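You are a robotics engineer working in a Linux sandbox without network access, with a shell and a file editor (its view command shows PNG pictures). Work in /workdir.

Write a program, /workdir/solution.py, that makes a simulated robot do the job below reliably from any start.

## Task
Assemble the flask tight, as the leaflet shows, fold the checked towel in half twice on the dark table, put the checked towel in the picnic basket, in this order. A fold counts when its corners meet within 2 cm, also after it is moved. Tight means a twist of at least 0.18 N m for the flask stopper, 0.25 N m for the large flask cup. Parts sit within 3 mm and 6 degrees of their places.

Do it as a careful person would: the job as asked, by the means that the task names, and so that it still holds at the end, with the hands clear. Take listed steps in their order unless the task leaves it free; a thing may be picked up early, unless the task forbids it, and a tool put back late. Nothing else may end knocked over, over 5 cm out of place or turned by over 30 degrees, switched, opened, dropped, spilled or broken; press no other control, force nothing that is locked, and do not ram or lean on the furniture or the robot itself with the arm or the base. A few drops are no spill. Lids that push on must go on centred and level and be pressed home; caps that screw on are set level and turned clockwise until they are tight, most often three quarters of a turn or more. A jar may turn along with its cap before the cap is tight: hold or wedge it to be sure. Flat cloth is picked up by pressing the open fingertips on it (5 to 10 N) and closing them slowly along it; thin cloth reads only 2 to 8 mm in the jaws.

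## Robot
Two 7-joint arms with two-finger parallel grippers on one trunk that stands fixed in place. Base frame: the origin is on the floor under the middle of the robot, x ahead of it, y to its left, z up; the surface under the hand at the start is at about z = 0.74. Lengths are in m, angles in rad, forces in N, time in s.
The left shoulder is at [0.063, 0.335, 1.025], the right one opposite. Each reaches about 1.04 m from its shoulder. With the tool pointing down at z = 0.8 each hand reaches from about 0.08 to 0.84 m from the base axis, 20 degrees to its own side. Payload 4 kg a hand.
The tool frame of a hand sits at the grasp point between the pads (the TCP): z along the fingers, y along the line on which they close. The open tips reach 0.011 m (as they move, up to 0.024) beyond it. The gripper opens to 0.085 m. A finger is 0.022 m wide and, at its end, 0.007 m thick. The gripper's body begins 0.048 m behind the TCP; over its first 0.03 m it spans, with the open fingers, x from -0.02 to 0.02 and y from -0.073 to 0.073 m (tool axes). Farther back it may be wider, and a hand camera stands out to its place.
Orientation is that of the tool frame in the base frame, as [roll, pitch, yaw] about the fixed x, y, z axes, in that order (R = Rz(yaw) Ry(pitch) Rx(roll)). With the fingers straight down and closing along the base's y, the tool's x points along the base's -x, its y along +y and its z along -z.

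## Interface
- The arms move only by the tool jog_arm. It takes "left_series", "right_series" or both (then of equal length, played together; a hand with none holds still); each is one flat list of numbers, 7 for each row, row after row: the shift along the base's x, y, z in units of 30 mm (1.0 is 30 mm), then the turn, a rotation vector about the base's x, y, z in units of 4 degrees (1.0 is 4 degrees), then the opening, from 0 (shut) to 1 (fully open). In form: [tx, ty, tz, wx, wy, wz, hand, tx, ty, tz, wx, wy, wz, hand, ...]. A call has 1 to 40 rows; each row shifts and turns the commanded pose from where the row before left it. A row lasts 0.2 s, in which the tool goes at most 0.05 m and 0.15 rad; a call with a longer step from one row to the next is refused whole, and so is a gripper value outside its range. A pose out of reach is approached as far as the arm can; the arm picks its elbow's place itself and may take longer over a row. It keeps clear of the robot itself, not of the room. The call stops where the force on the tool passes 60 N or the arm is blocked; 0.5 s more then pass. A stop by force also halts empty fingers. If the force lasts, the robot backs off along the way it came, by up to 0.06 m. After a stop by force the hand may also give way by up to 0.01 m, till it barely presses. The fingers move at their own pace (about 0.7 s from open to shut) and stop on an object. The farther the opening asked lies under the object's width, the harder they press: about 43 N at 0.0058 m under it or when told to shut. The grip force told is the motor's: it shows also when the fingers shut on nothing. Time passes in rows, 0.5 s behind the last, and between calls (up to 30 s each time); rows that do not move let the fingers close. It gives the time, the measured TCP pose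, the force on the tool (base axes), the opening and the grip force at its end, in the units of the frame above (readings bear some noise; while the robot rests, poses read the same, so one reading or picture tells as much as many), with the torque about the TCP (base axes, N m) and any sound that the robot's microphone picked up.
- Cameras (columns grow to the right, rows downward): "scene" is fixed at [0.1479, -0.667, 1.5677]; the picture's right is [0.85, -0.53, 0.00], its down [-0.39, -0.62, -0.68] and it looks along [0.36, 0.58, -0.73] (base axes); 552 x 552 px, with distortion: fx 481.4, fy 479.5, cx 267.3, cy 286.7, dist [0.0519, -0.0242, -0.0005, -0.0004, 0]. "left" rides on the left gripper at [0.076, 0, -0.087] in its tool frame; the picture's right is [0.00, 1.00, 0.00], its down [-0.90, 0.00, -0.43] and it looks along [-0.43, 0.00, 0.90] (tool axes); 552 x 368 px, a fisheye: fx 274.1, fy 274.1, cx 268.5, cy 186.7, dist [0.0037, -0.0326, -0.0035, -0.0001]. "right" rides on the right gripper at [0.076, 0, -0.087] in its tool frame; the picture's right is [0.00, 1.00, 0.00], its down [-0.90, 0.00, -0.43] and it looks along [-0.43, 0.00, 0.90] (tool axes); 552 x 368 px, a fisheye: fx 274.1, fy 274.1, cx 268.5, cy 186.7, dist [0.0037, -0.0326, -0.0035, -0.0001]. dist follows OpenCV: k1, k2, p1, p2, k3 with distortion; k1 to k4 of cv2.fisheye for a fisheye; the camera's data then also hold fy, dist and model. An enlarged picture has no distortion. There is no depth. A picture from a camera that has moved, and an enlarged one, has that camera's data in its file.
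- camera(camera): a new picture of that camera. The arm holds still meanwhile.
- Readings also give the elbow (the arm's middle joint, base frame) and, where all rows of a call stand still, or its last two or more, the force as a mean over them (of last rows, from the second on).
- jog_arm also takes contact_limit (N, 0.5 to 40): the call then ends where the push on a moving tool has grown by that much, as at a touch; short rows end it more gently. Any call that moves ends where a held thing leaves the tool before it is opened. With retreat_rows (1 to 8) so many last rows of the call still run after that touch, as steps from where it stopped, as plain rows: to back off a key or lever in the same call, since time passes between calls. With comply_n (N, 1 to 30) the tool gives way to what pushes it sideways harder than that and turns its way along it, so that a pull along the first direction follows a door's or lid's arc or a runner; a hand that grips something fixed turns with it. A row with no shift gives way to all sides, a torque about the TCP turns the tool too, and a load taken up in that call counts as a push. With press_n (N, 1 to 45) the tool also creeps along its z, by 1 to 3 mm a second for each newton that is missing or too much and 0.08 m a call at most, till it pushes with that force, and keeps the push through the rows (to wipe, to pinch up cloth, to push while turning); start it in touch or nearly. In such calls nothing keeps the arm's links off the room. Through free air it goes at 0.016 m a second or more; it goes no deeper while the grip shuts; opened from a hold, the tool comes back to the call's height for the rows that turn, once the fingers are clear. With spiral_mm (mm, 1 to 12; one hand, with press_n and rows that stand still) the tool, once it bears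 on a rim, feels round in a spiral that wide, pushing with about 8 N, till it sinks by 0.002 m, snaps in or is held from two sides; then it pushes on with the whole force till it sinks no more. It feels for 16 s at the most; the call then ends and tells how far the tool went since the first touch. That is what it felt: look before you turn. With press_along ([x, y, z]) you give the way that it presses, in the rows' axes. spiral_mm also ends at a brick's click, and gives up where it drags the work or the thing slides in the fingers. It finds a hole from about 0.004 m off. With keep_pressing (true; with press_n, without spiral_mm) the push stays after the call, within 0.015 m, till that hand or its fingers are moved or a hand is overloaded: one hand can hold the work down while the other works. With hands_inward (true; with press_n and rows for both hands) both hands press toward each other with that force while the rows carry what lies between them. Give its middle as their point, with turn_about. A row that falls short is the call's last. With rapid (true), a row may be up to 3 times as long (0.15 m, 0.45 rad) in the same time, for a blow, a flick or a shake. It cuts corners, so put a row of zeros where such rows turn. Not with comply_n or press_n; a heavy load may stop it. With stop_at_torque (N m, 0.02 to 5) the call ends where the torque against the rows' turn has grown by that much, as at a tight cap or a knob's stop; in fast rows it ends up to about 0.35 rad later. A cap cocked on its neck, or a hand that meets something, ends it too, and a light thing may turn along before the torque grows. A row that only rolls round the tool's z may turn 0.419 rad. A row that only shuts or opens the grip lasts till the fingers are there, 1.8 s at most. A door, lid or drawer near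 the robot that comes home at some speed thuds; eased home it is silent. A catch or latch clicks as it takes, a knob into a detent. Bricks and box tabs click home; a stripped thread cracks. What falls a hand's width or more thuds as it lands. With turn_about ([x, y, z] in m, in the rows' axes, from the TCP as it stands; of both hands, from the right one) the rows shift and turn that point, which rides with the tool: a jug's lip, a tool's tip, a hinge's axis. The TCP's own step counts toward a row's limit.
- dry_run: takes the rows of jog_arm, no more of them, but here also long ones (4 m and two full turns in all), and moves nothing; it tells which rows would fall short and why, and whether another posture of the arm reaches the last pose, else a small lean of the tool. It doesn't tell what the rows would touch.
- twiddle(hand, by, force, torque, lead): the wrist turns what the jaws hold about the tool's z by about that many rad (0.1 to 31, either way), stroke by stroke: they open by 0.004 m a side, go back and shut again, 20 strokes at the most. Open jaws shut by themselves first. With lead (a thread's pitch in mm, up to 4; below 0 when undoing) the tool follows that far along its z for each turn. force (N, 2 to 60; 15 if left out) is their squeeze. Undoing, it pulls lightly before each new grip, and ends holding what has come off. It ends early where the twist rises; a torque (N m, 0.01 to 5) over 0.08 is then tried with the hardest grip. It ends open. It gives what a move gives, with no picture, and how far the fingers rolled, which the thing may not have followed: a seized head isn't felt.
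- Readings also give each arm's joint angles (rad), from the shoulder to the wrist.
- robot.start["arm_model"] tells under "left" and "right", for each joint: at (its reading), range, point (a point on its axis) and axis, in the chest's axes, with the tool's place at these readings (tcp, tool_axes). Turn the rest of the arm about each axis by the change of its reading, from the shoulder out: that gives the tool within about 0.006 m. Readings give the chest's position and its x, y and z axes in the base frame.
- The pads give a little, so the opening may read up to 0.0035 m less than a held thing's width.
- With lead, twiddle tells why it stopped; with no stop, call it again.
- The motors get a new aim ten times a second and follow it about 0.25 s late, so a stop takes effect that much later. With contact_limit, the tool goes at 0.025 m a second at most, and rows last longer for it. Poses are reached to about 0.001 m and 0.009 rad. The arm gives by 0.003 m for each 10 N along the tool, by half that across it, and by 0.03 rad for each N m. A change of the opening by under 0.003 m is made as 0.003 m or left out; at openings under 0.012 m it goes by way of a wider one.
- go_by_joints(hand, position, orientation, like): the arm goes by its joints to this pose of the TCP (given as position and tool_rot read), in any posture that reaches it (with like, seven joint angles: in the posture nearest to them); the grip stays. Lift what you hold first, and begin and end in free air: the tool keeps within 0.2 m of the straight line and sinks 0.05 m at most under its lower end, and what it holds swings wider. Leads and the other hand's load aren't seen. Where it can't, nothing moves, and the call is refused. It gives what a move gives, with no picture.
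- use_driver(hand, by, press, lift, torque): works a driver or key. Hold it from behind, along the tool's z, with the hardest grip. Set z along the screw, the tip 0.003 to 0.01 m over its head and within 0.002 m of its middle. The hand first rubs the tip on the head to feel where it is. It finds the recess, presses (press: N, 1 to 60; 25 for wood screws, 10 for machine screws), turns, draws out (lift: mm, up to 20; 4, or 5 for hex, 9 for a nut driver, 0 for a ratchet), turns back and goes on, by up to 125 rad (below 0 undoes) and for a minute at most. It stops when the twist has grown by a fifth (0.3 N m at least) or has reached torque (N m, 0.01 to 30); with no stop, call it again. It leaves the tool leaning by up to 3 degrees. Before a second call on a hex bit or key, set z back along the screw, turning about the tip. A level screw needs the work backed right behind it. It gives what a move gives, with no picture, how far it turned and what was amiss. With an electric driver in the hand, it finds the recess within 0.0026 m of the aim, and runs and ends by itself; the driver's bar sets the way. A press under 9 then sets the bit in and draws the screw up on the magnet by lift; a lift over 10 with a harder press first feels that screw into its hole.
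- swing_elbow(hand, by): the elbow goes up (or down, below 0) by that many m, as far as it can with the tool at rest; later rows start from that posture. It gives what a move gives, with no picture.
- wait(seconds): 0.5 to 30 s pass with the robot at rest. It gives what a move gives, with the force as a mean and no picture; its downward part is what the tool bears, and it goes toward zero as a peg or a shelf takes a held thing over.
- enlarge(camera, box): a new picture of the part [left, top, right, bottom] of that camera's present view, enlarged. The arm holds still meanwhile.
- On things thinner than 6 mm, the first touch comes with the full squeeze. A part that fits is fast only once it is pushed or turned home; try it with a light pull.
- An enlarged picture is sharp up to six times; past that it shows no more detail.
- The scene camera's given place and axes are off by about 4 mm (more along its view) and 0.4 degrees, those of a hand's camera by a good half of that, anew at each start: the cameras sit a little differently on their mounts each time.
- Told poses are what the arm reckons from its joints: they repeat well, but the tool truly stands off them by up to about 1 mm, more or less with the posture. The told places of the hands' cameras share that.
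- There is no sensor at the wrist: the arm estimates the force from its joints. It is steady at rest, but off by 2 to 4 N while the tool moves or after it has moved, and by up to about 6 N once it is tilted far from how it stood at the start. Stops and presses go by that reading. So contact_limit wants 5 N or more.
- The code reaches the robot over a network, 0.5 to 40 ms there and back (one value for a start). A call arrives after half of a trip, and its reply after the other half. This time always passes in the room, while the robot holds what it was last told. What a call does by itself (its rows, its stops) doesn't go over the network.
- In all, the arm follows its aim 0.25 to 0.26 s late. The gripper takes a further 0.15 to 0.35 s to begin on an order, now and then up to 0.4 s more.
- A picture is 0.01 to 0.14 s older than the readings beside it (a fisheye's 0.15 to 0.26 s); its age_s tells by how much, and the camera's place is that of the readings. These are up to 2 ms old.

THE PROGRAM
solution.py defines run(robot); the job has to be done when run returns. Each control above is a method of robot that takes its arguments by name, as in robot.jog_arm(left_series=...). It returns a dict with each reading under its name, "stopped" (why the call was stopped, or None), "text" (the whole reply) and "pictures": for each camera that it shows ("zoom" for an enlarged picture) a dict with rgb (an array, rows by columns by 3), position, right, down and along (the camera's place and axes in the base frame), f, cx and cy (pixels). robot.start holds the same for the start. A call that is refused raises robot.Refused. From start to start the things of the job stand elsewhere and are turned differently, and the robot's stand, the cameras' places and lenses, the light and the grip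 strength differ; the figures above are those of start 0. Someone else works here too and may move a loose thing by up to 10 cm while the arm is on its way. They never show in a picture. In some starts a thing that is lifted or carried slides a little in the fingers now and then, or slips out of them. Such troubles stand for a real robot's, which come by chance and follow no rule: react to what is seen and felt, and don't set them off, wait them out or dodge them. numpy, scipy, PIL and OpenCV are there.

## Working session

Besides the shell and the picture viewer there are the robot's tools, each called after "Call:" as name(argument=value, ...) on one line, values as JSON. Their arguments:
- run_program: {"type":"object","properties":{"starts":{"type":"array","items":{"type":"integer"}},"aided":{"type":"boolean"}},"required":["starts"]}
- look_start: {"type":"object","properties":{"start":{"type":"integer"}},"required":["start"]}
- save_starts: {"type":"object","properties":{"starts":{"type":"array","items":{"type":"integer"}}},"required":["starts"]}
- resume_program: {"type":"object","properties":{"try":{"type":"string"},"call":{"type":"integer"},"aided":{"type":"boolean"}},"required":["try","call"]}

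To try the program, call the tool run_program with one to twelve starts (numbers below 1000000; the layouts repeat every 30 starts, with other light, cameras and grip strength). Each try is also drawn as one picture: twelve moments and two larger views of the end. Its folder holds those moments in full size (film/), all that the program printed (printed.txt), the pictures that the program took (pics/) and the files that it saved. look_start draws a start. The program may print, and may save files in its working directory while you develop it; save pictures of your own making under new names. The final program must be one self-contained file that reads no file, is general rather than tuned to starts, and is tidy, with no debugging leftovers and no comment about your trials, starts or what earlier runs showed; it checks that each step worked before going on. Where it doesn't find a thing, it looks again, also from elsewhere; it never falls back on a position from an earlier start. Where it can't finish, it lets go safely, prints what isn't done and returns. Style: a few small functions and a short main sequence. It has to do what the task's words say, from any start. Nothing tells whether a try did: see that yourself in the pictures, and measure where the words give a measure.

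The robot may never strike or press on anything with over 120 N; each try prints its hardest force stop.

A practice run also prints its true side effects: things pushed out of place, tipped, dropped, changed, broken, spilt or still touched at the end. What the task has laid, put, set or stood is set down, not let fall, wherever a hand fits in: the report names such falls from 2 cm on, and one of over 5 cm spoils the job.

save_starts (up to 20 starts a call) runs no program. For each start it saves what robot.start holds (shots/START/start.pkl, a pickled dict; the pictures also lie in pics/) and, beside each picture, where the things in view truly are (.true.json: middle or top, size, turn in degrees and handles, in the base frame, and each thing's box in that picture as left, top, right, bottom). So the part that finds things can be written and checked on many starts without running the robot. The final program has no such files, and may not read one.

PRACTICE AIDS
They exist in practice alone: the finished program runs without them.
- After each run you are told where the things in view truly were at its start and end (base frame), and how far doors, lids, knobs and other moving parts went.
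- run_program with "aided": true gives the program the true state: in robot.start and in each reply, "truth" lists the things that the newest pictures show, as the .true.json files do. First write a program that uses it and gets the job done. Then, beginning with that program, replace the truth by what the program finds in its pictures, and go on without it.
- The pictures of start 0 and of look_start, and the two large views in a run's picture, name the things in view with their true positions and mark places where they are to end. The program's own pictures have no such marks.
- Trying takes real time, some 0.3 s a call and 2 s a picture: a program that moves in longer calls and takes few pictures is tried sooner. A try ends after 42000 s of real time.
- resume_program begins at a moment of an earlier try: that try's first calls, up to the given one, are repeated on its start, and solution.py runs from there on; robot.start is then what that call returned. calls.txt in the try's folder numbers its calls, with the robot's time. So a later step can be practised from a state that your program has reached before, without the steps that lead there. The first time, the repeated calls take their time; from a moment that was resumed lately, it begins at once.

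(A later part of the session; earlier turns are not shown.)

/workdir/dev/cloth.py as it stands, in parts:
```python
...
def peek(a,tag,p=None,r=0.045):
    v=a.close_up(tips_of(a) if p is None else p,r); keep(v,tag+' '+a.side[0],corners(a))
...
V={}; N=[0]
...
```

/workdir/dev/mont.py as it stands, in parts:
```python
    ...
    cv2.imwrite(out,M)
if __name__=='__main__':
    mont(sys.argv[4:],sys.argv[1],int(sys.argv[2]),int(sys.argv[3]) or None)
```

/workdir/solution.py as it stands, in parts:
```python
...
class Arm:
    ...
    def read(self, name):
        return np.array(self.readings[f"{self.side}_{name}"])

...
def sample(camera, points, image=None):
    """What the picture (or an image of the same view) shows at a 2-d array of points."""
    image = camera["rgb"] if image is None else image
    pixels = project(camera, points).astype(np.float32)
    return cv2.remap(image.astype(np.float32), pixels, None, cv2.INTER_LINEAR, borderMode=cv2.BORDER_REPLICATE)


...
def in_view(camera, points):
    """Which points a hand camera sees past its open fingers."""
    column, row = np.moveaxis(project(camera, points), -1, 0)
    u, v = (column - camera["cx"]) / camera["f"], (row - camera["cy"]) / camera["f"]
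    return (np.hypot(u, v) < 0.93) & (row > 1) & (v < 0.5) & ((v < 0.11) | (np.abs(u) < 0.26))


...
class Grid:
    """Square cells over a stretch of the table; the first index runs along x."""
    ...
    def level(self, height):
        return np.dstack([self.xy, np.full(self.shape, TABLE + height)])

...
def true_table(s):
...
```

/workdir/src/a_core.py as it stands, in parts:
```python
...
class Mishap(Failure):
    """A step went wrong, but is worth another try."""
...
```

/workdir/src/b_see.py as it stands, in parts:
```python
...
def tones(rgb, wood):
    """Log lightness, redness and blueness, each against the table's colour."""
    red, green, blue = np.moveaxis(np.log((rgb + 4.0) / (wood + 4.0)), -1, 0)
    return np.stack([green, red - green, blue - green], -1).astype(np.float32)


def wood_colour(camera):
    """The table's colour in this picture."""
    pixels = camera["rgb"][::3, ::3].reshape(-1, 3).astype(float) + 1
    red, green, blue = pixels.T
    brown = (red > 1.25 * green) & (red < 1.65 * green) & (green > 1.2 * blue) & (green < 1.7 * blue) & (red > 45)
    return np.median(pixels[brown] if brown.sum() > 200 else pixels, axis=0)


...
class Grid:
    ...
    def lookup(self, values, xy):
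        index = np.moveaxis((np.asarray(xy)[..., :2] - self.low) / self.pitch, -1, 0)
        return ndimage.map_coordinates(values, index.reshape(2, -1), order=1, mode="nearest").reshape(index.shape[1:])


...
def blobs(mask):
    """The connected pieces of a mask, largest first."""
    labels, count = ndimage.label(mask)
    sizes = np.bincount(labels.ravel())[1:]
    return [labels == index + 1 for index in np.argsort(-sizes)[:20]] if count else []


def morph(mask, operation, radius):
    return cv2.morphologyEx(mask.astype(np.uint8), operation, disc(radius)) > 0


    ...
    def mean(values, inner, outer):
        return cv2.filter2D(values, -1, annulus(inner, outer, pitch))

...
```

```bash
cd /workdir && cat dev/dbg.py dev/cloth.py dev/x16.py dev/sights.py dev/re_outline.py dev/brief.py dev/x3.py; cat dev/layouts.py | cut -c1-600; ls runs | tail -20; ls runs/054_start3
```

```text
import json, time
np.set_printoptions(precision=4, suppress=True, linewidth=200)
def log(*a):
    with open('log.txt','a') as f: print(*[round(float(v),4) if isinstance(v,(float,np.floating)) else v for v in a],file=f)
def show(a,tag):
    L=a.readings; h=a.side
    log(f'  {tag} {h[0]} t',L['clock'],np.round(a.position,4),np.round(a.attitude,2),'F',L[h+'_ft_force'],'T',L[h+'_ft_torque'],'op',L[h+'_opening'],L[h+'_finger_force'])
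    for l in L['text'].split('\n'):
        if not l.startswith(('clock','left_','right_','chest','left joints','right joints')): log('      >',l[:200])
def tru(a,n):
    for t in a.readings.get('truth',[]):
        if t['name']==n: return {k:v for k,v in t.items() if k not in('name','size','box','corners')}
_call=Arm.call
def _logged(self,control,**k):
    r=_call(self,control,**k)
    if control in('jog_arm','go_by_joints') and (r['stopped'] or 'out of reach' in r['text']) and 'contact_limit' not in k:
        log('   !!',r['clock'],r['stopped'],[l[:160] for l in r['text'].split('\n') if not l.startswith(('clock','left_','right_','chest','left joints','right joints'))][:3])
    return r
Arm.call=_logged

import time as _t, pickle
T0=_t.time()
def tw(a,tag=''):
    t=tru(a,'checked towel')
    if t is None: log(tag,'no truth'); return None
    c=np.array(t['own_corners']); log(tag,'t',a.readings['clock'],'real',round(_t.time()-T0),str(np.round((c-[0,0,TABLE])*1000).astype(int).tolist()).replace(' ',''),'open',t['lies_open'],{k:v for k,v in t.items() if k not in('centre','own_corners','lies_open','top_z')} or ''); return c
def scene(a,tag=''):
    a.call('camera',camera='scene'); return tw(a,tag)
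def arms_of(robot):
    R=dict(robot.start); return Arm(robot,'left',R),Arm(robot,'right',R)
def which(a):
    a.call('camera',camera='scene'); b=tru(a,'picnic basket')['top']
    return min(LAYOUTS,key=lambda s:length(np.array(LAYOUTS[s]['basket'][:2])-b[:2]))
def true_table(s):
    Y=LAYOUTS[s]; cx,cy=Y['table']; t=Table.__new__(Table); t.grid=g=Grid((0.1,-1.1),(1.05,0.95),0.005); x,y=np.moveaxis(g.xy,-1,0)
    t.front,t.back=cx-0.25,cx+0.25; t.top=(abs(x-cx)<0.25)&(abs(y-cy)<1)
    t.tall=(x>Y['leaf'][0]-0.0725)&(abs(y-Y['leaf'][1])<0.21)|(x>cx+0.08)&(y>cy+0.2)
    b=Y['basket']; t.clutter=t.tall|(y>cy+0.11)
    t.to_tall,t.to_clutter=t.distances(t.tall),t.distances(t.clutter); t.things={}
    depth=Y['leaf'][0]-0.0725-t.front
    zone=Zone(t.front+min(depth,0.357),float(np.clip(0,b[1]+0.125+0.26,cy+0.11-0.3)))
    return t,zone
def prelude(arms):
    """set the loose parts down along the back of the table, by their true places"""
    s=which(arms[0]); Y=LAYOUTS[s]; cx,cy=Y['table']; table,zone=true_table(s); log('layout',s,Y['table'],zone)
    play({a:a.line([0.42,a.aim[1],1.15]) for a in arms})
    for a in arms: a.swing(*rest_pose(a))
    byname={p.name:p for p in (FLASK,*PARTS)}; gone=set()
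    def update():
        for n,p in byname.items():
            t=tru(arms[0],n)
            if t and n not in gone: table.things[n]=Thing(np.array(t['centre'][:2]),p)
    for n,xy in Y['parts'].items(): table.things[n]=Thing(np.array(xy),byname[n])
    arms[0].call('camera',camera='scene'); update()
    global locate
    def locate(arm,table,name):
        arm.picture(); update(); return table.things[name].xy
    inside=lambda xy:(xy[...,0]<table.front+0.38)&(xy[...,1]<zone.y+0.4)
    for k in range(14):
        todo=[n for n,t in table.things.items() if inside(t.xy)]
        if not todo: break
        n=min(todo,key=lambda n:-table.things[n].xy[1]-0.3*(n==FLASK.name))
        xy=table.grid.xy[::2,::2].reshape(-1,2); xy=xy[~inside(xy)&(table.grid.lookup(table.to_clutter,xy)>0.03)&(xy[:,0]<table.back-0.03)&(xy[:,0]>table.front+0.03)&(table.apart(xy,[n])>0.068)]
        xy=xy[np.argsort(-xy[:,0]-0.3*xy[:,1])]
        try: move(arms,table,n,xy)
        except Failure as f:
            log('prelude',f)
            for a in arms:
                if a.load: a.go(at([table.front-0.06,a.aim[1]],0.2),(0,0,0)); let_go(a)
            if not isinstance(f,Mishap): table.things.pop(n,None); gone.add(n)
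            else: arms[0].picture(); update()
    for a in arms: rest(a,table)
    log('prelude done',arms[0].readings['clock'],round(_t.time()-T0),{n:t.xy for n,t in table.things.items()})
    return s,table,zone
PK=[]
def keep(v,tag,c=None):
    im=np.ascontiguousarray(v['rgb'][...,::-1]); s=300/max(im.shape[:2]); im=cv2.resize(im,None,fx=s,fy=s,interpolation=cv2.INTER_AREA); o=np.zeros((300,300,3),np.uint8); o[:im.shape[0],:im.shape[1]]=im
    if c is not None:
        for k,q in enumerate(project(v,c)*s):
            if np.all(np.abs(q)<1000): cv2.circle(o,(int(q[0]),int(q[1])),4,(255,0,0),1); cv2.putText(o,str(k),(int(q[0])+5,int(q[1])),0,0.45,(255,0,0),1)
    cv2.putText(o,tag,(3,14),0,0.5,(0,255,0),1); PK.append(o)
    t=PK+[o*0]*(-len(PK)%4); cv2.imwrite('peek.png',np.vstack([np.hstack(t[i:i+4]) for i in range(0,len(t),4)]))
def corners(a):
    t=tru(a,'checked towel'); return None if t is None else np.array(t['own_corners'])
def peek(a,tag,p=None,r=0.045):
    v=a.close_up(tips_of(a) if p is None else p,r); keep(v,tag+' '+a.side[0],corners(a))
def peek_scene(a,tag,p,r=0.3):
    cam=a.call('camera',camera='scene')['pictures']['scene']; c=corners(a); q=project(cam,p); w=r*cam['f']/length(p-cam['position'])
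    v=a.call('enlarge',camera='scene',box=[int(x) for x in np.clip([q[0]-w,q[1]-w,q[0]+w,q[1]+w],0,552)])['pictures']['zoom']; keep(v,tag,c)

V={}; N=[0]
def rel(arms,tag): return scene(list(arms)[0],'   '+tag)
def st(arms,tag): log('   ',tag,*[f"{a.side[0]} {1000*a.opening:.1f}/{float(a.read('finger_force')):.0f}" for a in arms])
def draw(views,o,c=None):
    g=o.grid; P=g.level(0.003); im=np.where((g.xy[...,1]>o.centre[1])[...,None],sample(views[0],P),sample(views[1],P))[...,::-1].astype(np.uint8)
    im[o.mask&~morph(o.mask,cv2.MORPH_ERODE,1)]=(0,255,0); im=im[::-1,::-1].copy(); px=lambda p:tuple(int(v) for v in (np.array(g.shape)-1-(p[:2]-g.low)/g.pitch)[::-1])
    for p in o.vertices: cv2.circle(im,px(p),2,(0,0,255),-1)
    for k,p in enumerate([] if c is None else c): cv2.circle(im,px(p),3,(255,0,0),1); cv2.putText(im,str(k),(px(p)[0]+5,px(p)[1]),0,0.4,(255,0,0),1)
    m=int(np.clip(px(o.centre)[0],150,im.shape[1]-150)); V['grid']=g,m; return im[20:240,m-150:m+150].copy()
def record(arms,views,table,zone,o):
    c=corners(arms[1]); tw(arms[1],'SIGHT %d size %s area %.3f miss %s'%(N[0],np.round(o.size*1000),o.area/LONG/SHORT,[round(1000*o.missing(a,b)) for a in (-1,1) for b in (1,-1)]))
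    pickle.dump((views,c,V.get('layout'),tuple(zone)),open('sight%d.pkl'%N[0],'wb')); cv2.imwrite('sight%d.png'%N[0],draw(views,o,c)); N[0]+=1
def mark(points):
    f='sight%d.png'%(N[0]-1); im=cv2.imread(f); g,m=V['grid']
    for p in points:
        q=(np.array(g.shape)-1-(p[:2]-g.low)/g.pitch)[::-1]-[m-150,20]; cv2.drawMarker(im,(int(q[0]),int(q[1])),(255,0,255),cv2.MARKER_TILTED_CROSS,8,2)
    cv2.imwrite(f,im)
def resumed(robot):
    arms=arms_of(robot); s=which(arms[0]); table,zone=true_table(s); V['layout']=s; return arms,s,table,zone
def gaps(a):
    c=scene(a,'RESULT'); d=c[:,None]-c; log('   max gap xy %.0f xyz %.0f'%(1000*length(d[...,:2]).max(),1000*length(d).max()),'pairs',[round(1000*length(c[i]-c[j])) for i,j in((0,3),(1,2),(0,1),(3,2))])
def run(robot):
    arms=L,R=arms_of(robot); s,table,zone=prelude(arms); V['layout']=s; b=LAYOUTS[s]['basket']
    try:
        o=spread_out(arms,table,zone)
        fold_lengthwise(arms,table,zone,o); o=see_towel(arms,table,zone); gaps(L)
        fold_across(arms,table,zone,o); o=see_towel(arms,table,zone); gaps(L)
        pack(arms,table,o,(np.array(b[:2]),np.radians(b[2]+90))); rest(R,table); gaps(L); peek_scene(L,'end',at(b[:2],0),0.2)
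    except Failure as f: log('FAILED',f)
import cv2,numpy as np,glob,sys,re
n=sys.argv[1]; rows=[]
for s in sys.argv[2:]:
    s,_,r=s.partition(':'); d=f'/workdir/runs/{n}_start{s}'; ims=[]
    fs=sorted(glob.glob(d+'/sight*.png'),key=lambda f:int(re.findall(r'sight(\d+)',f)[0]))
    if r: a,b=r.split('-'); fs=fs[int(a):int(b)+1]
    for f in fs:
        i=cv2.imread(f); cv2.putText(i,re.sub('.*start','',f).replace('sight','')[:-4],(2,12),0,0.45,(255,255,0),1); ims.append(i)
    rows+=ims
rows+=[rows[0]*0]*(-len(rows)%5)
cv2.imwrite('/tmp/m.png',np.vstack([np.hstack(rows[i:i+5]) for i in range(0,len(rows),5)]))
import pickle,sys,glob,time
exec(open('/workdir/solution.py').read())
ims=[]
for f in sys.argv[1:]:
    d=pickle.load(open(f,'rb')); views,c=d[:2]; s=int(f.split('start')[1].split('/')[0])%30; table,zone=true_table(s); t=time.time()
    try: o=Outline(views,table,zone)
    except Failure as e: print(f,e); continue
    im=draw(views,o,c); cv2.putText(im,f[5:].replace('start','').replace('sight','')[:-4],(2,12),0,0.4,(255,255,0),1); ims.append(im)
ims+=[ims[0]*0]*(-len(ims)%5)
cv2.imwrite('/tmp/m.png',np.vstack([np.hstack(ims[i:i+5]) for i in range(0,len(ims),5)])); print(time.time()-t)
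import glob,sys,re
n=sys.argv[1]
for d in sorted(glob.glob(f'/workdir/runs/{n}_start*'),key=lambda d:int(d.split('start')[1])):
    out=[]
    for l in open(d+'/log.txt'):
        l=l.strip()
        if l.startswith('SIGHT'): m=re.match(r'SIGHT (\d+) .*area ([\d.]+).*open ([\d.]+)',l); out.append(f'[{m[1]}:{m[3][1:]}]' if m else '[?]')
        elif l.startswith('taut'): out.append('T'+l.split()[1][2:])
        elif l.startswith('lifted') and 't ' not in l[6:10]: out.append(','.join(x.split('/')[0] for x in l.split()[3::2]))
        elif l.startswith(('clamped','stroked')): out.append(l[0].upper()+l.split()[-1])
        elif l.startswith('max gap'): out.append('GAP '+l.split('xyz ')[1].replace(' pairs ','').replace(' ',''))
        elif l.startswith(('MISHAP','FAILED','!!')): out.append('<'+l[:70]+'>')
    print(d.split('start')[1]+':',' '.join(out))

def run(robot):
    R=dict(robot.start); arms=(Arm(robot,'left',R),Arm(robot,'right',R))
    try:
        views=survey(arms); table=Table(views)
        arms=assemble(arms,table,views)
        locate(arms[0],table,FLASK.name)
        rest(arms[0],table); robot.camera(camera='scene')
    except Failure as f:
        print('FAILED',f); log('FAILED',f); show(arms[0],'end'); show(arms[1],'end')
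LAYOUTS= {0: {'table': [0.63, 0.46], 'basket': [0.552, -0.383, -97.0], 'leaf': [0.81, -0.06], 'parts': {'tea flask': [0.455, 0.419], 'cork sleeve': [0.827, 0.21], 'grip band': [0.553, 0.471], 'shoulder ring': [0.58, 0.103], 'leaf infuser': [0.772, 0.399], 'stopper seal': [0.671, 0.438], 'small flask cup': [0.574, 0.295], 'flask stopper': [0.437, 0.157], 'large flask cup': [0.476, 0.258]}}, 1: {'table': [0.53, 0.16], 'basket': [0.5, -0.69, -90.0], 'leaf': [0.714, -0.353], 'parts': {'tea flask': [0.44, 0.211], 'cork sleeve': [0.559, 0.097], 'grip band': [0.665, 0.183], 'shoulder ring': [0.39, 0.
046_start2
047_start2
048_start2
049_start2
050_start2
051_start2
052_start2
053_start2
054_start1
054_start10
054_start13
054_start16
054_start17
054_start18
054_start21
054_start22
054_start28
054_start29
054_start3
054_start5
calls.txt
film
film.png
log.txt
pics
printed.txt
sight0.pkl
sight0.png
sight1.pkl
sight1.png
sight2.pkl
sight2.png
sight3.pkl
sight3.png
sight4.pkl
sight4.png
solution.py
```

```bash
cd /workdir && python3 -c "
import cv2,numpy as np
ims=[cv2.imread(f'runs/054_start{s}/peek.png')[:300,:900] for s in (5,22,13)]
print([i.shape for i in ims])
import glob
rows=[]
for s,i in zip((5,22,13),ims):
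    n=len(glob.glob(f'runs/054_start{s}/sight*.png'))
    a=[cv2.imread(f'runs/054_start{s}/sight{k}.png') for k in (n-2,n-1)]
    a=[cv2.copyMakeBorder(x,0,80,0,0,0) for x in a]
    rows.append(np.hstack([a[0],i[:,:600],a[1],i[:,600:]]))
cv2.imwrite('/tmp/m.png',np.vstack(rows))
"; for s in 5 22 13; do tail -14 runs/054_start$s/log.txt | cut -c1-260; done
```

```text
[(300, 900, 3), (300, 900, 3), (300, 900, 3)]
    lifted 41 l 2.4/29 r 2.4/29
SIGHT 8 size [164. 446.] area 0.520 miss [13, 13, 8, 4] t 542.2 real 1629 [[399,-192,3],[397,243,1],[395,246,10],[393,-185,10]] open 0.51 
RESULT t 542.2 real 1630 [[399,-192,3],[397,243,1],[395,246,10],[393,-185,10]] open 0.51 
   max gap xy 438 xyz 438 pairs [12, 10, 435, 431]
    lifted 46 l 3.6/29
    clamped l 3.6/29 r 5.3/29
   turned t 573.6 real 1802 [[492,-62,30],[494,-66,39],[482,-80,44],[507,-66,41]] open 0.05 
SIGHT 9 size [221. 178.] area 0.263 miss [13, 15, 19, 22] t 591.0 real 1874 [[374,-68,3],[379,-80,1],[381,-84,11],[375,-70,1]] open 0.26 
RESULT t 591.0 real 1875 [[374,-68,3],[379,-80,1],[381,-84,11],[375,-70,1]] open 0.26 
   max gap xy 17 xyz 19 pairs [3, 11, 13, 18]
    stroked r 10.3/26
   lifted t 617.7 real 1949 [[542,-40,275],[556,-50,273],[550,-56,283],[535,-36,268]] open 0.06 
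RESULT t 636.7 real 2021 [[672,-307,6],[663,-287,6],[681,-288,9],[666,-303,6]] open 0.26 
   max gap xy 22 xyz 22 pairs [7, 18, 22, 21]
    lifted 41 l 2.3/38 r 1.9/37
SIGHT 8 size [161. 442.] area 0.504 miss [10, 11, 3, 14] t 533.8 real 2062 [[492,-221,4],[499,215,1],[492,217,1],[491,-220,5]] open 0.51 
RESULT t 533.8 real 2063 [[492,-221,4],[499,215,1],[492,217,1],[491,-220,5]] open 0.51 
   max gap xy 438 xyz 438 pairs [2, 7, 436, 437]
    lifted 46 l 5.3/7
    clamped l 5.3/6 r 4.9/38
   turned t 569.1 real 2304 [[581,-80,17],[577,-98,36],[579,-105,40],[582,-84,25]] open 0.05 
SIGHT 9 size [219. 182.] area 0.271 miss [9, 20, 12, 15] t 586.4 real 2388 [[463,-99,3],[484,-122,1],[484,-126,1],[461,-101,1]] open 0.27 
RESULT t 586.4 real 2390 [[463,-99,3],[484,-122,1],[484,-126,1],[461,-101,1]] open 0.27 
   max gap xy 34 xyz 34 pairs [3, 4, 31, 34]
    stroked r 8.7/32
   lifted t 604.7 real 2468 [[623,-65,270],[618,-90,285],[621,-96,280],[624,-64,263]] open 0.06 
RESULT t 622.8 real 2565 [[674,-411,7],[691,-383,6],[692,-378,6],[681,-406,6]] open 0.26 
   max gap xy 38 xyz 38 pairs [9, 5, 33, 30]
SIGHT 4 size [163. 446.] area 0.524 miss [10, 11, 3, 4] t 369.7 real 1009 [[444,-118,1],[446,320,1],[442,322,2],[441,-109,2]] open 0.52 
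RESULT t 369.7 real 1010 [[444,-118,1],[446,320,1],[442,322,2],[441,-109,2]] open 0.52 
   max gap xy 440 xyz 440 pairs [10, 5, 438, 431]
    lifted 46 l 3.6/30
    clamped l 3.6/30 r 4.3/30
   turned t 394.6 real 1127 [[521,15,29],[517,9,34],[512,8,38],[530,4,46]] open 0.06 
SIGHT 5 size [227. 169.] area 0.259 miss [6, 14, 13, 18] t 411.2 real 1197 [[421,5,1],[424,3,2],[424,0,3],[527,21,1]] open 0.25 
RESULT t 411.2 real 1198 [[421,5,1],[424,3,2],[424,0,3],[527,21,1]] open 0.25 
   max gap xy 107 xyz 107 pairs [107, 3, 4, 105]
    stroked r 9.6/29
   lifted t 430.4 real 1262 [[576,43,251],[575,41,257],[569,37,275],[536,138,85]] open 0.09 
   !! 443.5 None ['right hand out of reach, approached as far as the arm can: row 4 (row 4: joint 4 at its end (1 is at the shoulder); short by 0.011 m and 0.0 rad)']
RESULT t 448.9 real 1343 [[730,-237,6],[742,-212,6],[741,-206,8],[564,-368,6]] open 0.25 
   max gap xy 240 xyz 240 pairs [211, 6, 28, 240]
```

View /tmp/m.png

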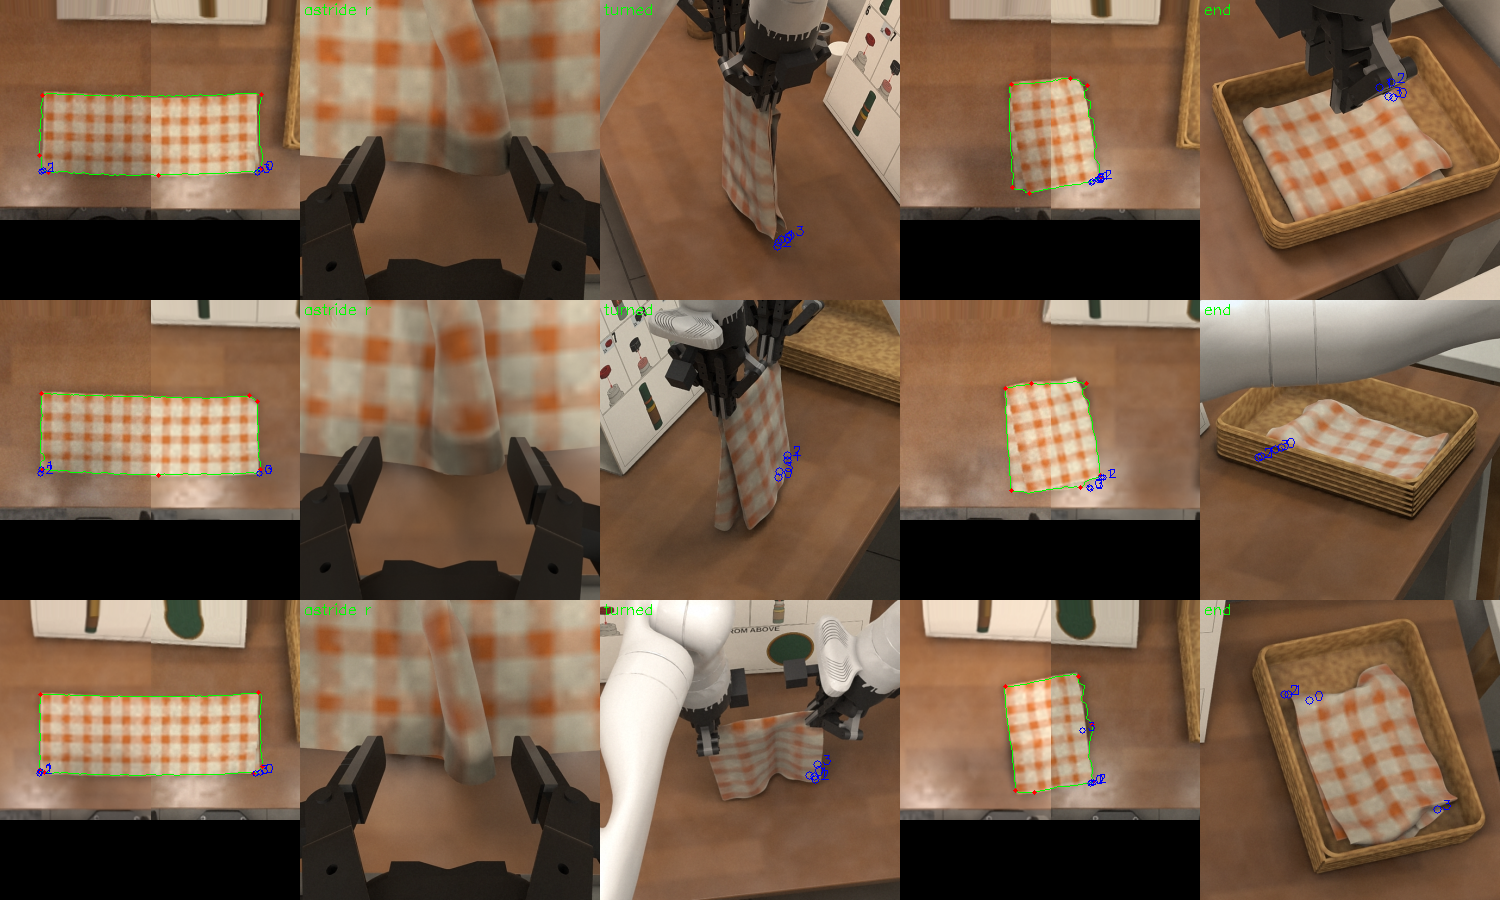

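```bash
cd /workdir
cat > /tmp/lv.py <<'E'
import pickle,sys,glob,time,re
exec(open('/workdir/solution.py').read())
def load(key):
    s,k=key.split('/'); run='054'
    if ':' in s: run,s=s.split(':')
    d=pickle.load(open(f'/workdir/runs/{run}_start{s}/sight{k}.pkl','rb')); table,zone=true_table(int(s)%30); return d[0],d[1],table,zone
if __name__=='__main__':
    rows=[]
    for key in sys.argv[1:]:
        views,c,table,zone=load(key)
        g=Grid((table.front-0.06,zone.y-0.45),(table.front+0.42,zone.y+0.3),0.002); P=g.level(0.003)
        r=[(sample(v,P)*np.where(in_view(v,P),1,0.3)[...,None])[::-1,::-1,::-1].astype(np.uint8).copy() for v in views]
        cv2.putText(r[0],key,(2,12),0,0.45,(255,255,0),1); rows.append(np.hstack(r))
    cv2.imwrite('/tmp/m.png',np.vstack(rows))
E
for d in runs/054_start*; do echo -n "${d#runs/054_start}:$(ls $d/sight*.pkl | wc -l) "; done; python3 /tmp/lv.py 21/0 17/5 1/6 18/4 10/6
```

```text
1:10 10:10 13:6 16:10 17:10 18:10 21:10 22:10 28:10 29:10 3:5 5:10 
```

View /tmp/m.png

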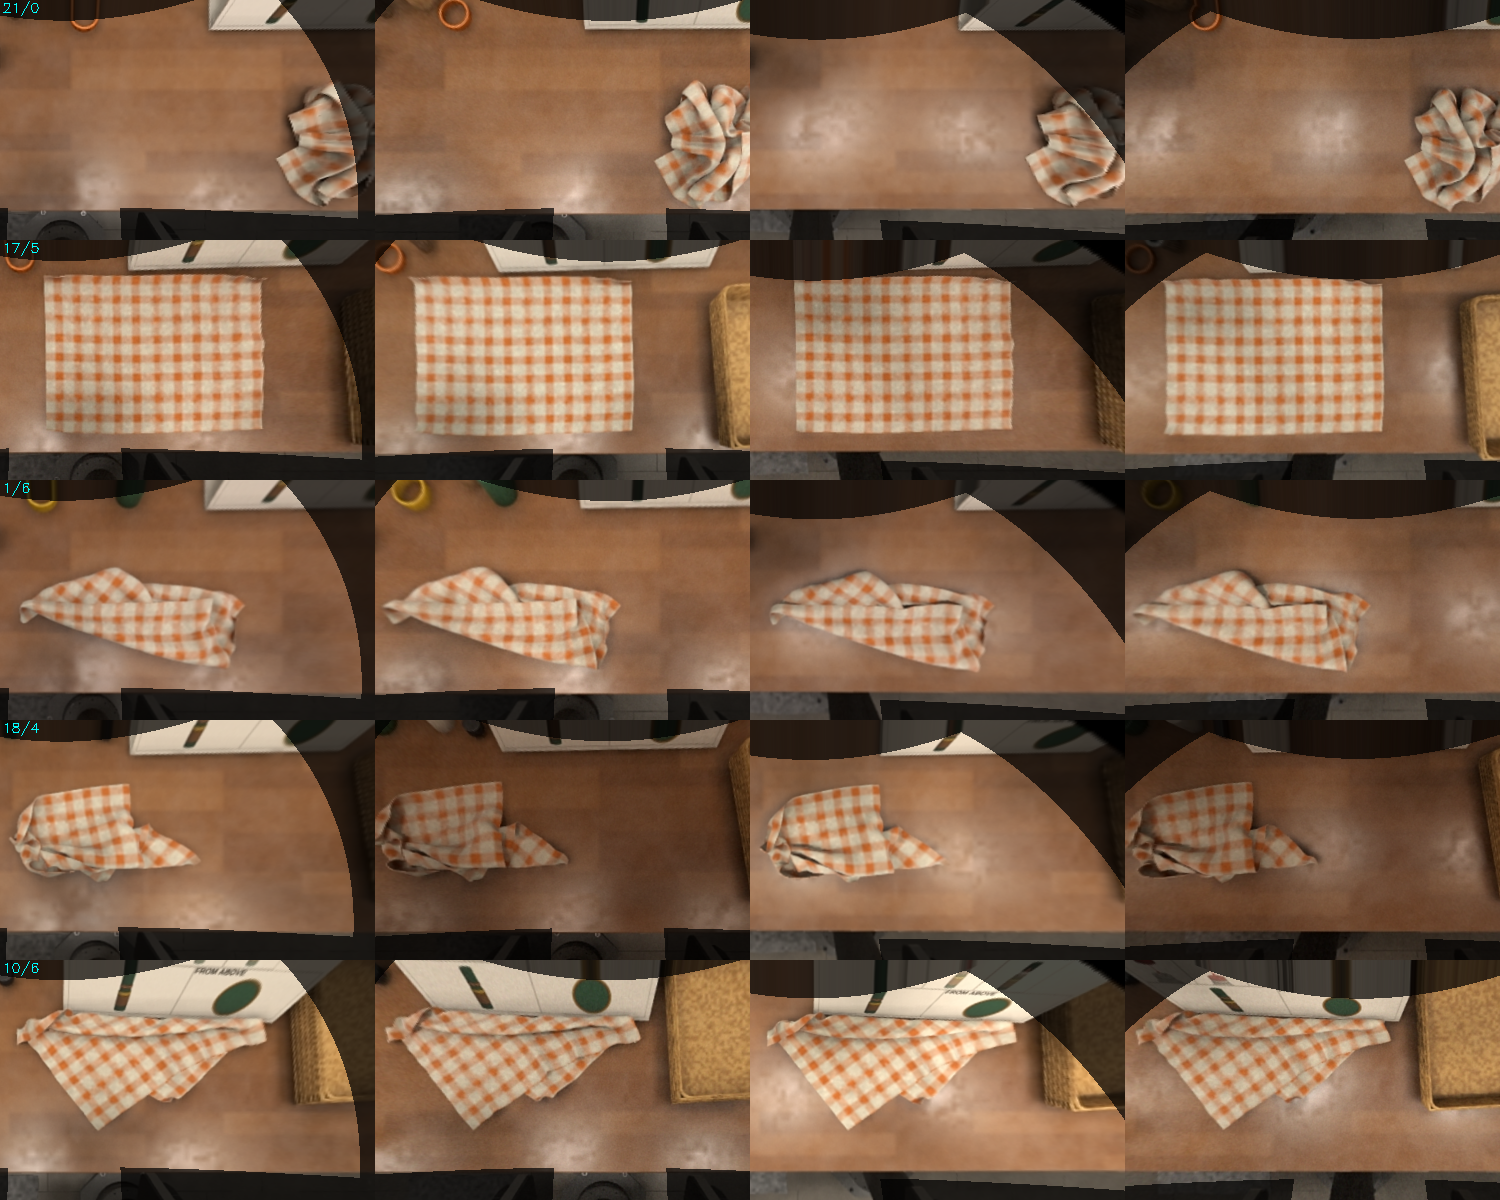

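```bash
cd /workdir && cat > /tmp/ch.py <<'E'
import sys; sys.path.insert(0,'/tmp')
from lv import *
rows=[]
for key in sys.argv[1:]:
    views,c,table,zone=load(key)
    g=Grid((table.front-0.02,zone.y-0.45),(table.front+0.40,zone.y+0.3),0.002); P=g.level(0.003)
    seen=np.array([in_view(v,P) for v in views])
    L=[tones(sample(v,P,cv2.GaussianBlur(v['rgb'].astype(np.float32),(0,0),0.7)),wood_colour(v)) for v in views]
    light,red,blue=(np.ma.array(t,mask=~seen) for t in np.moveaxis(L,-1,0))
    def im(a,lo,hi): return cv2.applyColorMap((np.clip((a.filled(0)-lo)/(hi-lo),0,1)*255).astype(np.uint8),cv2.COLORMAP_TURBO)[::-1,::-1].copy()
    r=[im(-(red+blue).mean(0),-0.1,0.3),im(-(0.7*red+blue).mean(0),-0.1,0.3),im(np.ma.median(light-1.5*blue-0.5*red,0),-0.5,1.0),im(light.min(0),-0.7,0.8)]
    rows.append(np.hstack(r))
cv2.imwrite('/tmp/m.png',np.vstack(rows))
E
python3 /tmp/ch.py 21/0 17/5 1/6 18/4 10/6
```

```text
(no output)
```

View /tmp/m.png

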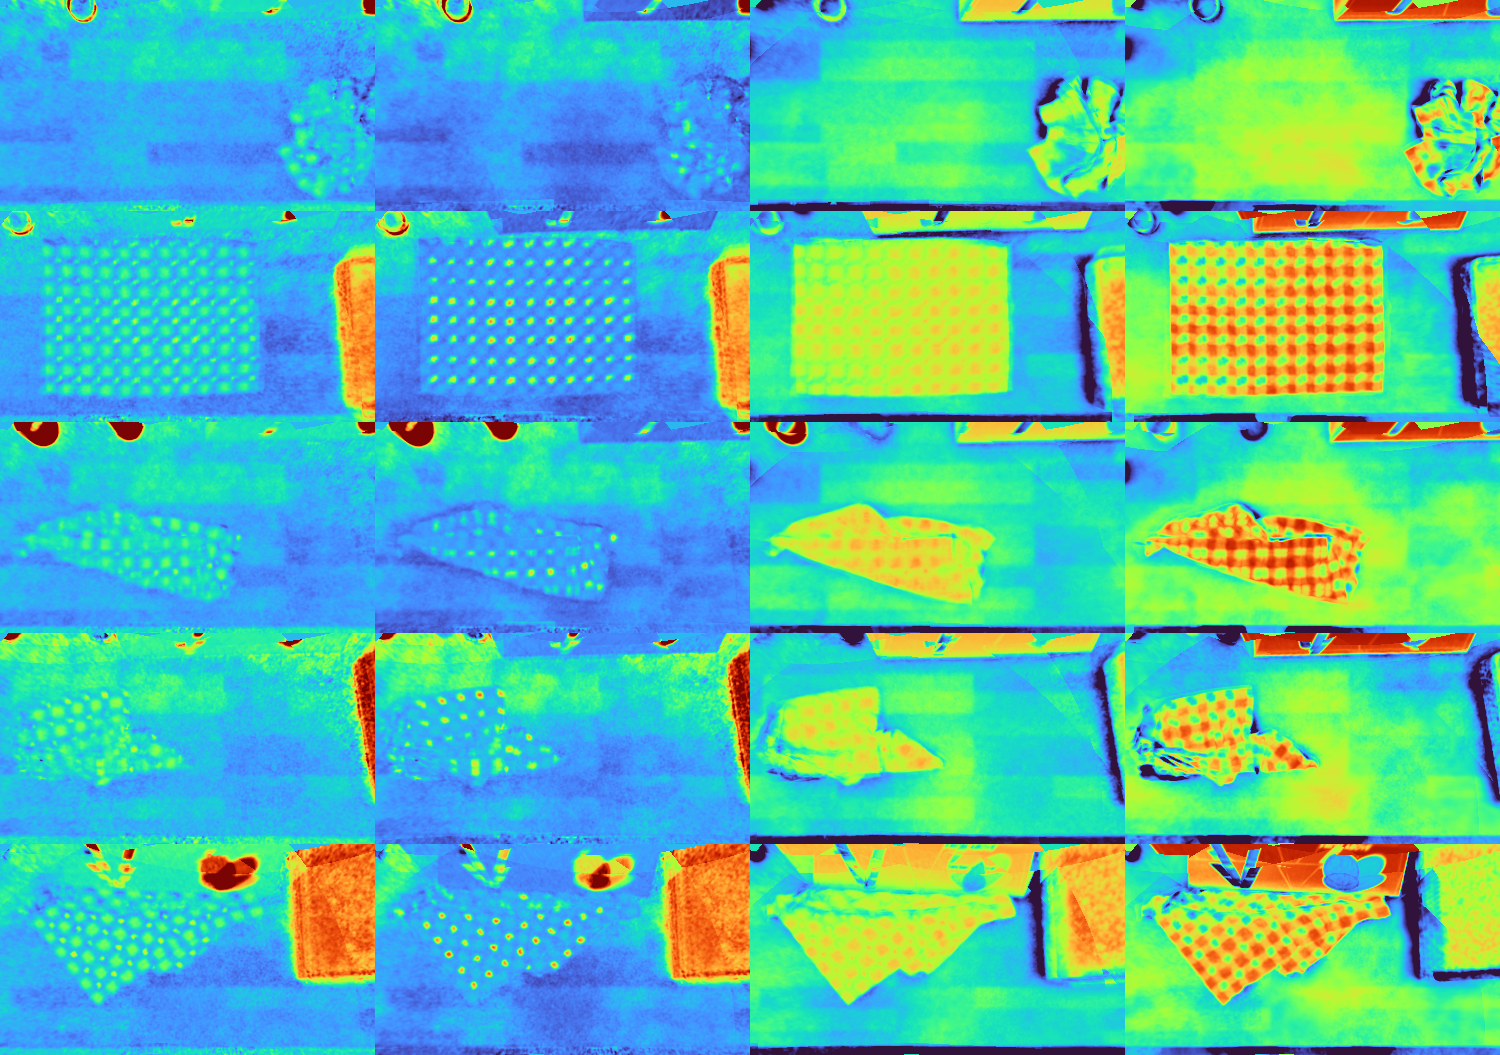

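```bash
cd /workdir && cat > /tmp/seg.py <<'E'
def towel_cells(light, red, blue):
    """The towel's cells, from several level views: its cream squares and orange dots, and all up to the rim round them."""
    def mostly(found, share):
        return found.mean(0).filled(0) > share

    wicker = morph(mostly(red + blue < -0.25, 0.5), cv2.MORPH_OPEN, 5)
    paper = morph(morph(mostly(red < -0.2, 0.6), cv2.MORPH_CLOSE, 1), cv2.MORPH_OPEN, 12)
    foreign = morph(wicker, cv2.MORPH_DILATE, 4) | paper | light.mask.all(0)
    cream = morph(mostly((red < -0.18) & (red + blue < -0.02) & (light > -0.9), 0.4) & ~foreign, cv2.MORPH_OPEN, 1)
    dots = morph(mostly((red > 0.1) & (blue < -0.12) & (light > -0.5), 0.2) & ~foreign, cv2.MORPH_OPEN, 1)
    checks = (cream & morph(dots, cv2.MORPH_DILATE, 25)) | (dots & morph(cream, cv2.MORPH_DILATE, 14))
    pieces = blobs(morph(checks, cv2.MORPH_CLOSE, 9))
    if not pieces or pieces[0].sum() < 1000:
        raise Mishap("the towel is not to be seen")
    core = ndimage.binary_fill_holes(pieces[0])
    seeds = np.where(morph(core & morph(checks, cv2.MORPH_CLOSE, 4), cv2.MORPH_ERODE, 1), 2, 1 * (foreign | ~morph(core, cv2.MORPH_DILATE, 11)))
    blend = np.ma.median(light - 1.3 * blue - 0.5 * red, 0).filled(-1)
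    image = np.uint8(np.clip(100 + 120 * cv2.GaussianBlur(blend, (0, 0), 0.7), 0, 255))
    basins = cv2.watershed(cv2.merge([image] * 3), seeds.astype(np.int32))
    V['dbg']=(cream,dots,seeds,image)
    return ndimage.binary_fill_holes(blobs(morph(morph(basins == 2, cv2.MORPH_CLOSE, 2), cv2.MORPH_OPEN, 1))[0])
E
cat > /tmp/ts.py <<'E'
import sys; sys.path.insert(0,'/tmp')
from lv import *
exec(open('/tmp/seg.py').read())
keys=[]
dbg='-d' in sys.argv
for a in sys.argv[1:]:
    if a=='-d': continue
    s,k=a.split('/')
    if '-' in k: keys+=[f'{s}/{i}' for i in range(int(k.split('-')[0]),int(k.split('-')[1])+1)]
    else: keys.append(a)
ims=[]
for key in keys:
    views,c,table,zone=load(key)
    grid=Grid((table.front - 0.05, zone.y - 0.62), (table.front + 0.45, zone.y + 0.45), 0.002); points=grid.level(0.003)
    seen = np.array([in_view(view, points) for view in views]) & (grid.xy[..., 0] > table.front - 0.02)
    seen &= table.grid.lookup(table.to_tall, grid.xy) > 0.003
    layers = [tones(cv2.blur(sample(view, points), (2, 2)), wood_colour(view)) for view in views]
    light, red, blue = (np.ma.array(tone, mask=~seen) for tone in np.moveaxis(layers, -1, 0))
    try: m=towel_cells(light,red,blue)
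    except Failure as e: print(key,e); continue
    cy=grid.xy[m][:,1].mean()
    im=np.where((grid.xy[...,1]>zone.y)[...,None],sample(views[0],points)*130/wood_colour(views[0])[1],sample(views[1],points)*130/wood_colour(views[1])[1]).clip(0,255)[...,::-1].astype(np.uint8)
    im[morph(m,cv2.MORPH_DILATE,1)&~m]=(0,255,0)
    j=int(np.clip((cy-grid.low[1])/0.002,150,grid.shape[1]-150)); cut=lambda a:a[15:215,j-150:j+150][::-1,::-1].copy()
    o=cut(im); cv2.putText(o,key,(2,12),0,0.45,(255,255,0),1); ims.append(o)
    if dbg:
        cream,dots,seeds,image=V['dbg']
        ims.append(cut(np.dstack([cream*255,(seeds==1)*60+(seeds==2)*120,dots*255]).astype(np.uint8))); ims.append(cut(cv2.merge([image]*3)))
n=6 if dbg else 5
ims+=[ims[0]*0]*(-len(ims)%n)
cv2.imwrite('/tmp/m.png',np.vstack([np.hstack(ims[i:i+n]) for i in range(0,len(ims),n)]))
E
time python3 /tmp/ts.py 21/0-9 17/0-9 18/0-9
```

```text
real	0m4.125s
user	0m4.155s
sys	0m0.285s
```

View /tmp/m.png

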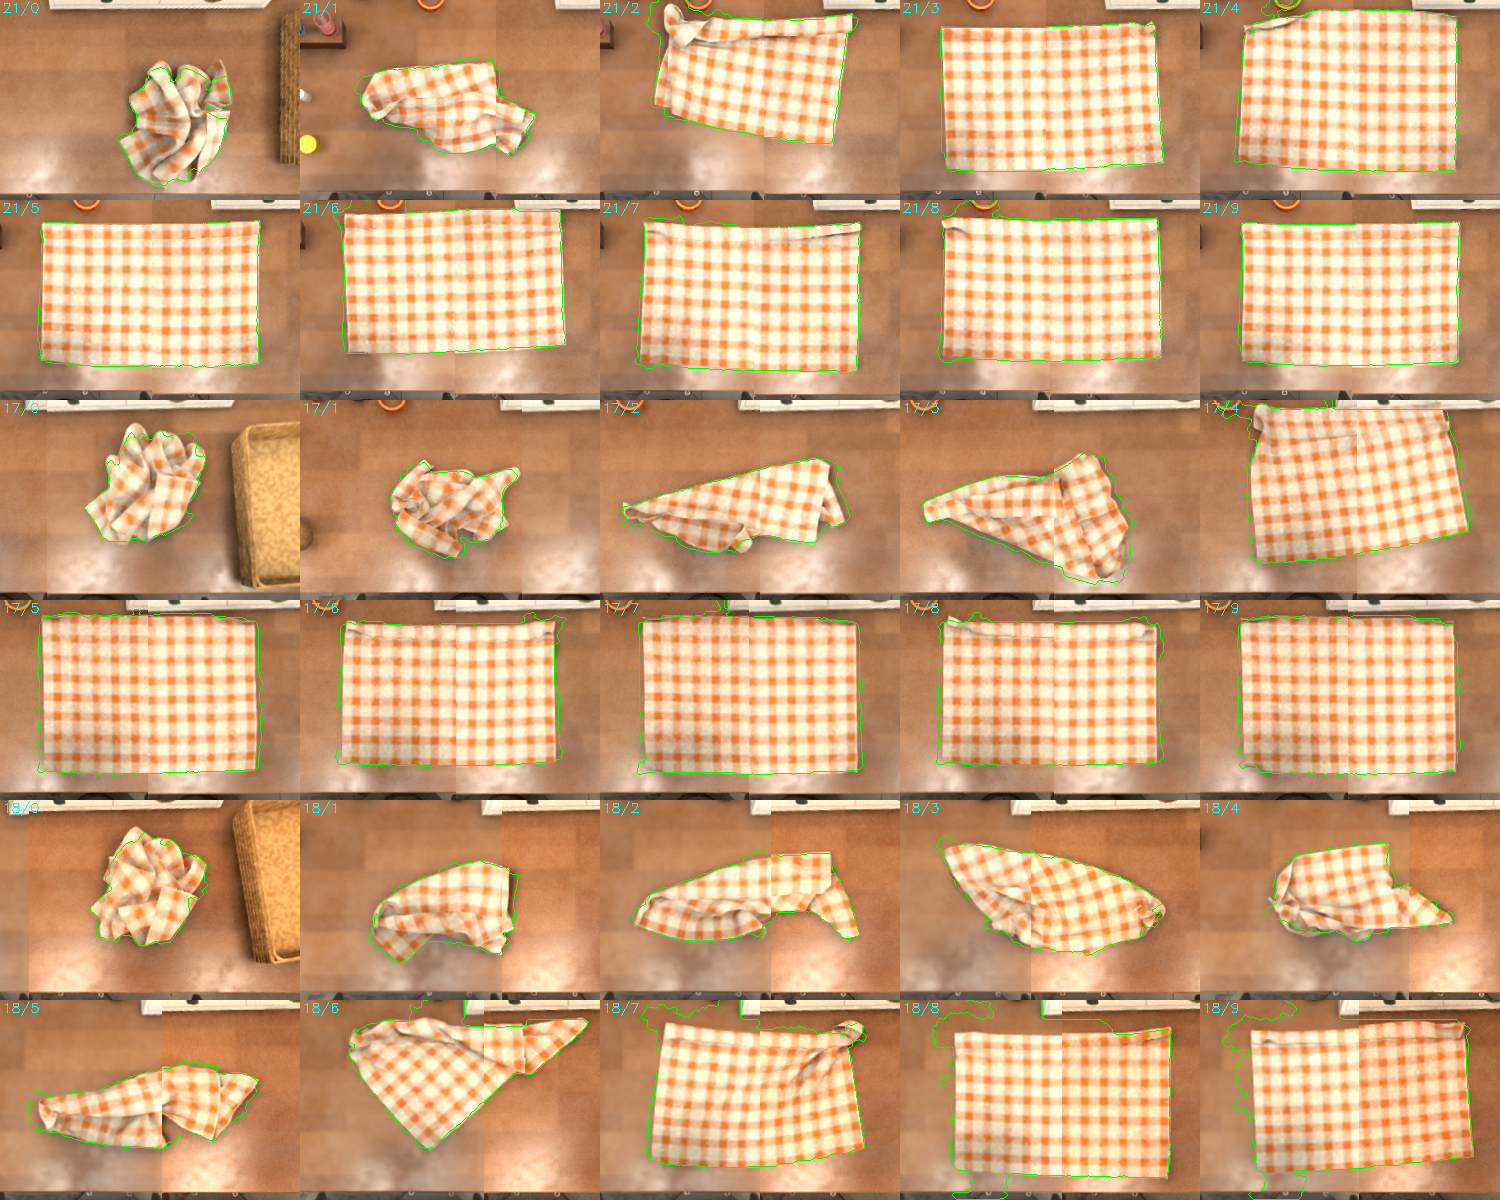

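```bash
cd /workdir && cat > /tmp/seg.py <<'E'
def towel_cells(light, red, blue):
    """The towel's cells, from several level views: its cream squares, and all up to the rim round them."""
    def mostly(found, share):
        return found.mean(0).filled(0) > share

    wicker = morph(mostly(red + blue < -0.25, 0.5), cv2.MORPH_OPEN, 5)
    paper = morph(morph(mostly(red < -0.2, 0.9), cv2.MORPH_CLOSE, 1), cv2.MORPH_OPEN, 11)
    foreign = morph(wicker | paper, cv2.MORPH_DILATE, 2) | light.mask.all(0)
    paler = ndimage.gaussian_filter(red.data, (0, 7, 7)) - ndimage.gaussian_filter(red.data, (0, 1, 1))
    cream = mostly((red < -0.15) & (paler > 0.05) & (red + blue < 0.03) & (light > -0.9), 0.55) & ~foreign
    pieces = blobs(morph(morph(cream, cv2.MORPH_OPEN, 1), cv2.MORPH_CLOSE, 10))
    if not pieces or pieces[0].sum() < 1000:
        raise Mishap("the towel is not to be seen")
    core = ndimage.binary_fill_holes(pieces[0])
    seeds = np.where(morph(core, cv2.MORPH_ERODE, 1), 2, 1 * (foreign | ~morph(core, cv2.MORPH_DILATE, 15)))
    blend = np.ma.median(light - 1.3 * blue - 0.5 * red, 0).filled(-1)
    image = np.uint8(np.clip(100 + 120 * cv2.GaussianBlur(blend, (0, 0), 0.7), 0, 255))
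    basins = cv2.watershed(cv2.merge([image] * 3), seeds.astype(np.int32))
    V['dbg']=(cream,cream&False,seeds,image)
    return ndimage.binary_fill_holes(blobs(morph(morph(basins == 2, cv2.MORPH_CLOSE, 2), cv2.MORPH_OPEN, 1))[0])
E
time python3 /tmp/ts.py -d 21/0 21/7 17/0 17/6 18/6 18/8 10/6 1/6 28/3 29/2
```

```text
17/0 the towel is not to be seen
real	0m2.008s
user	0m2.074s
sys	0m0.176s
```

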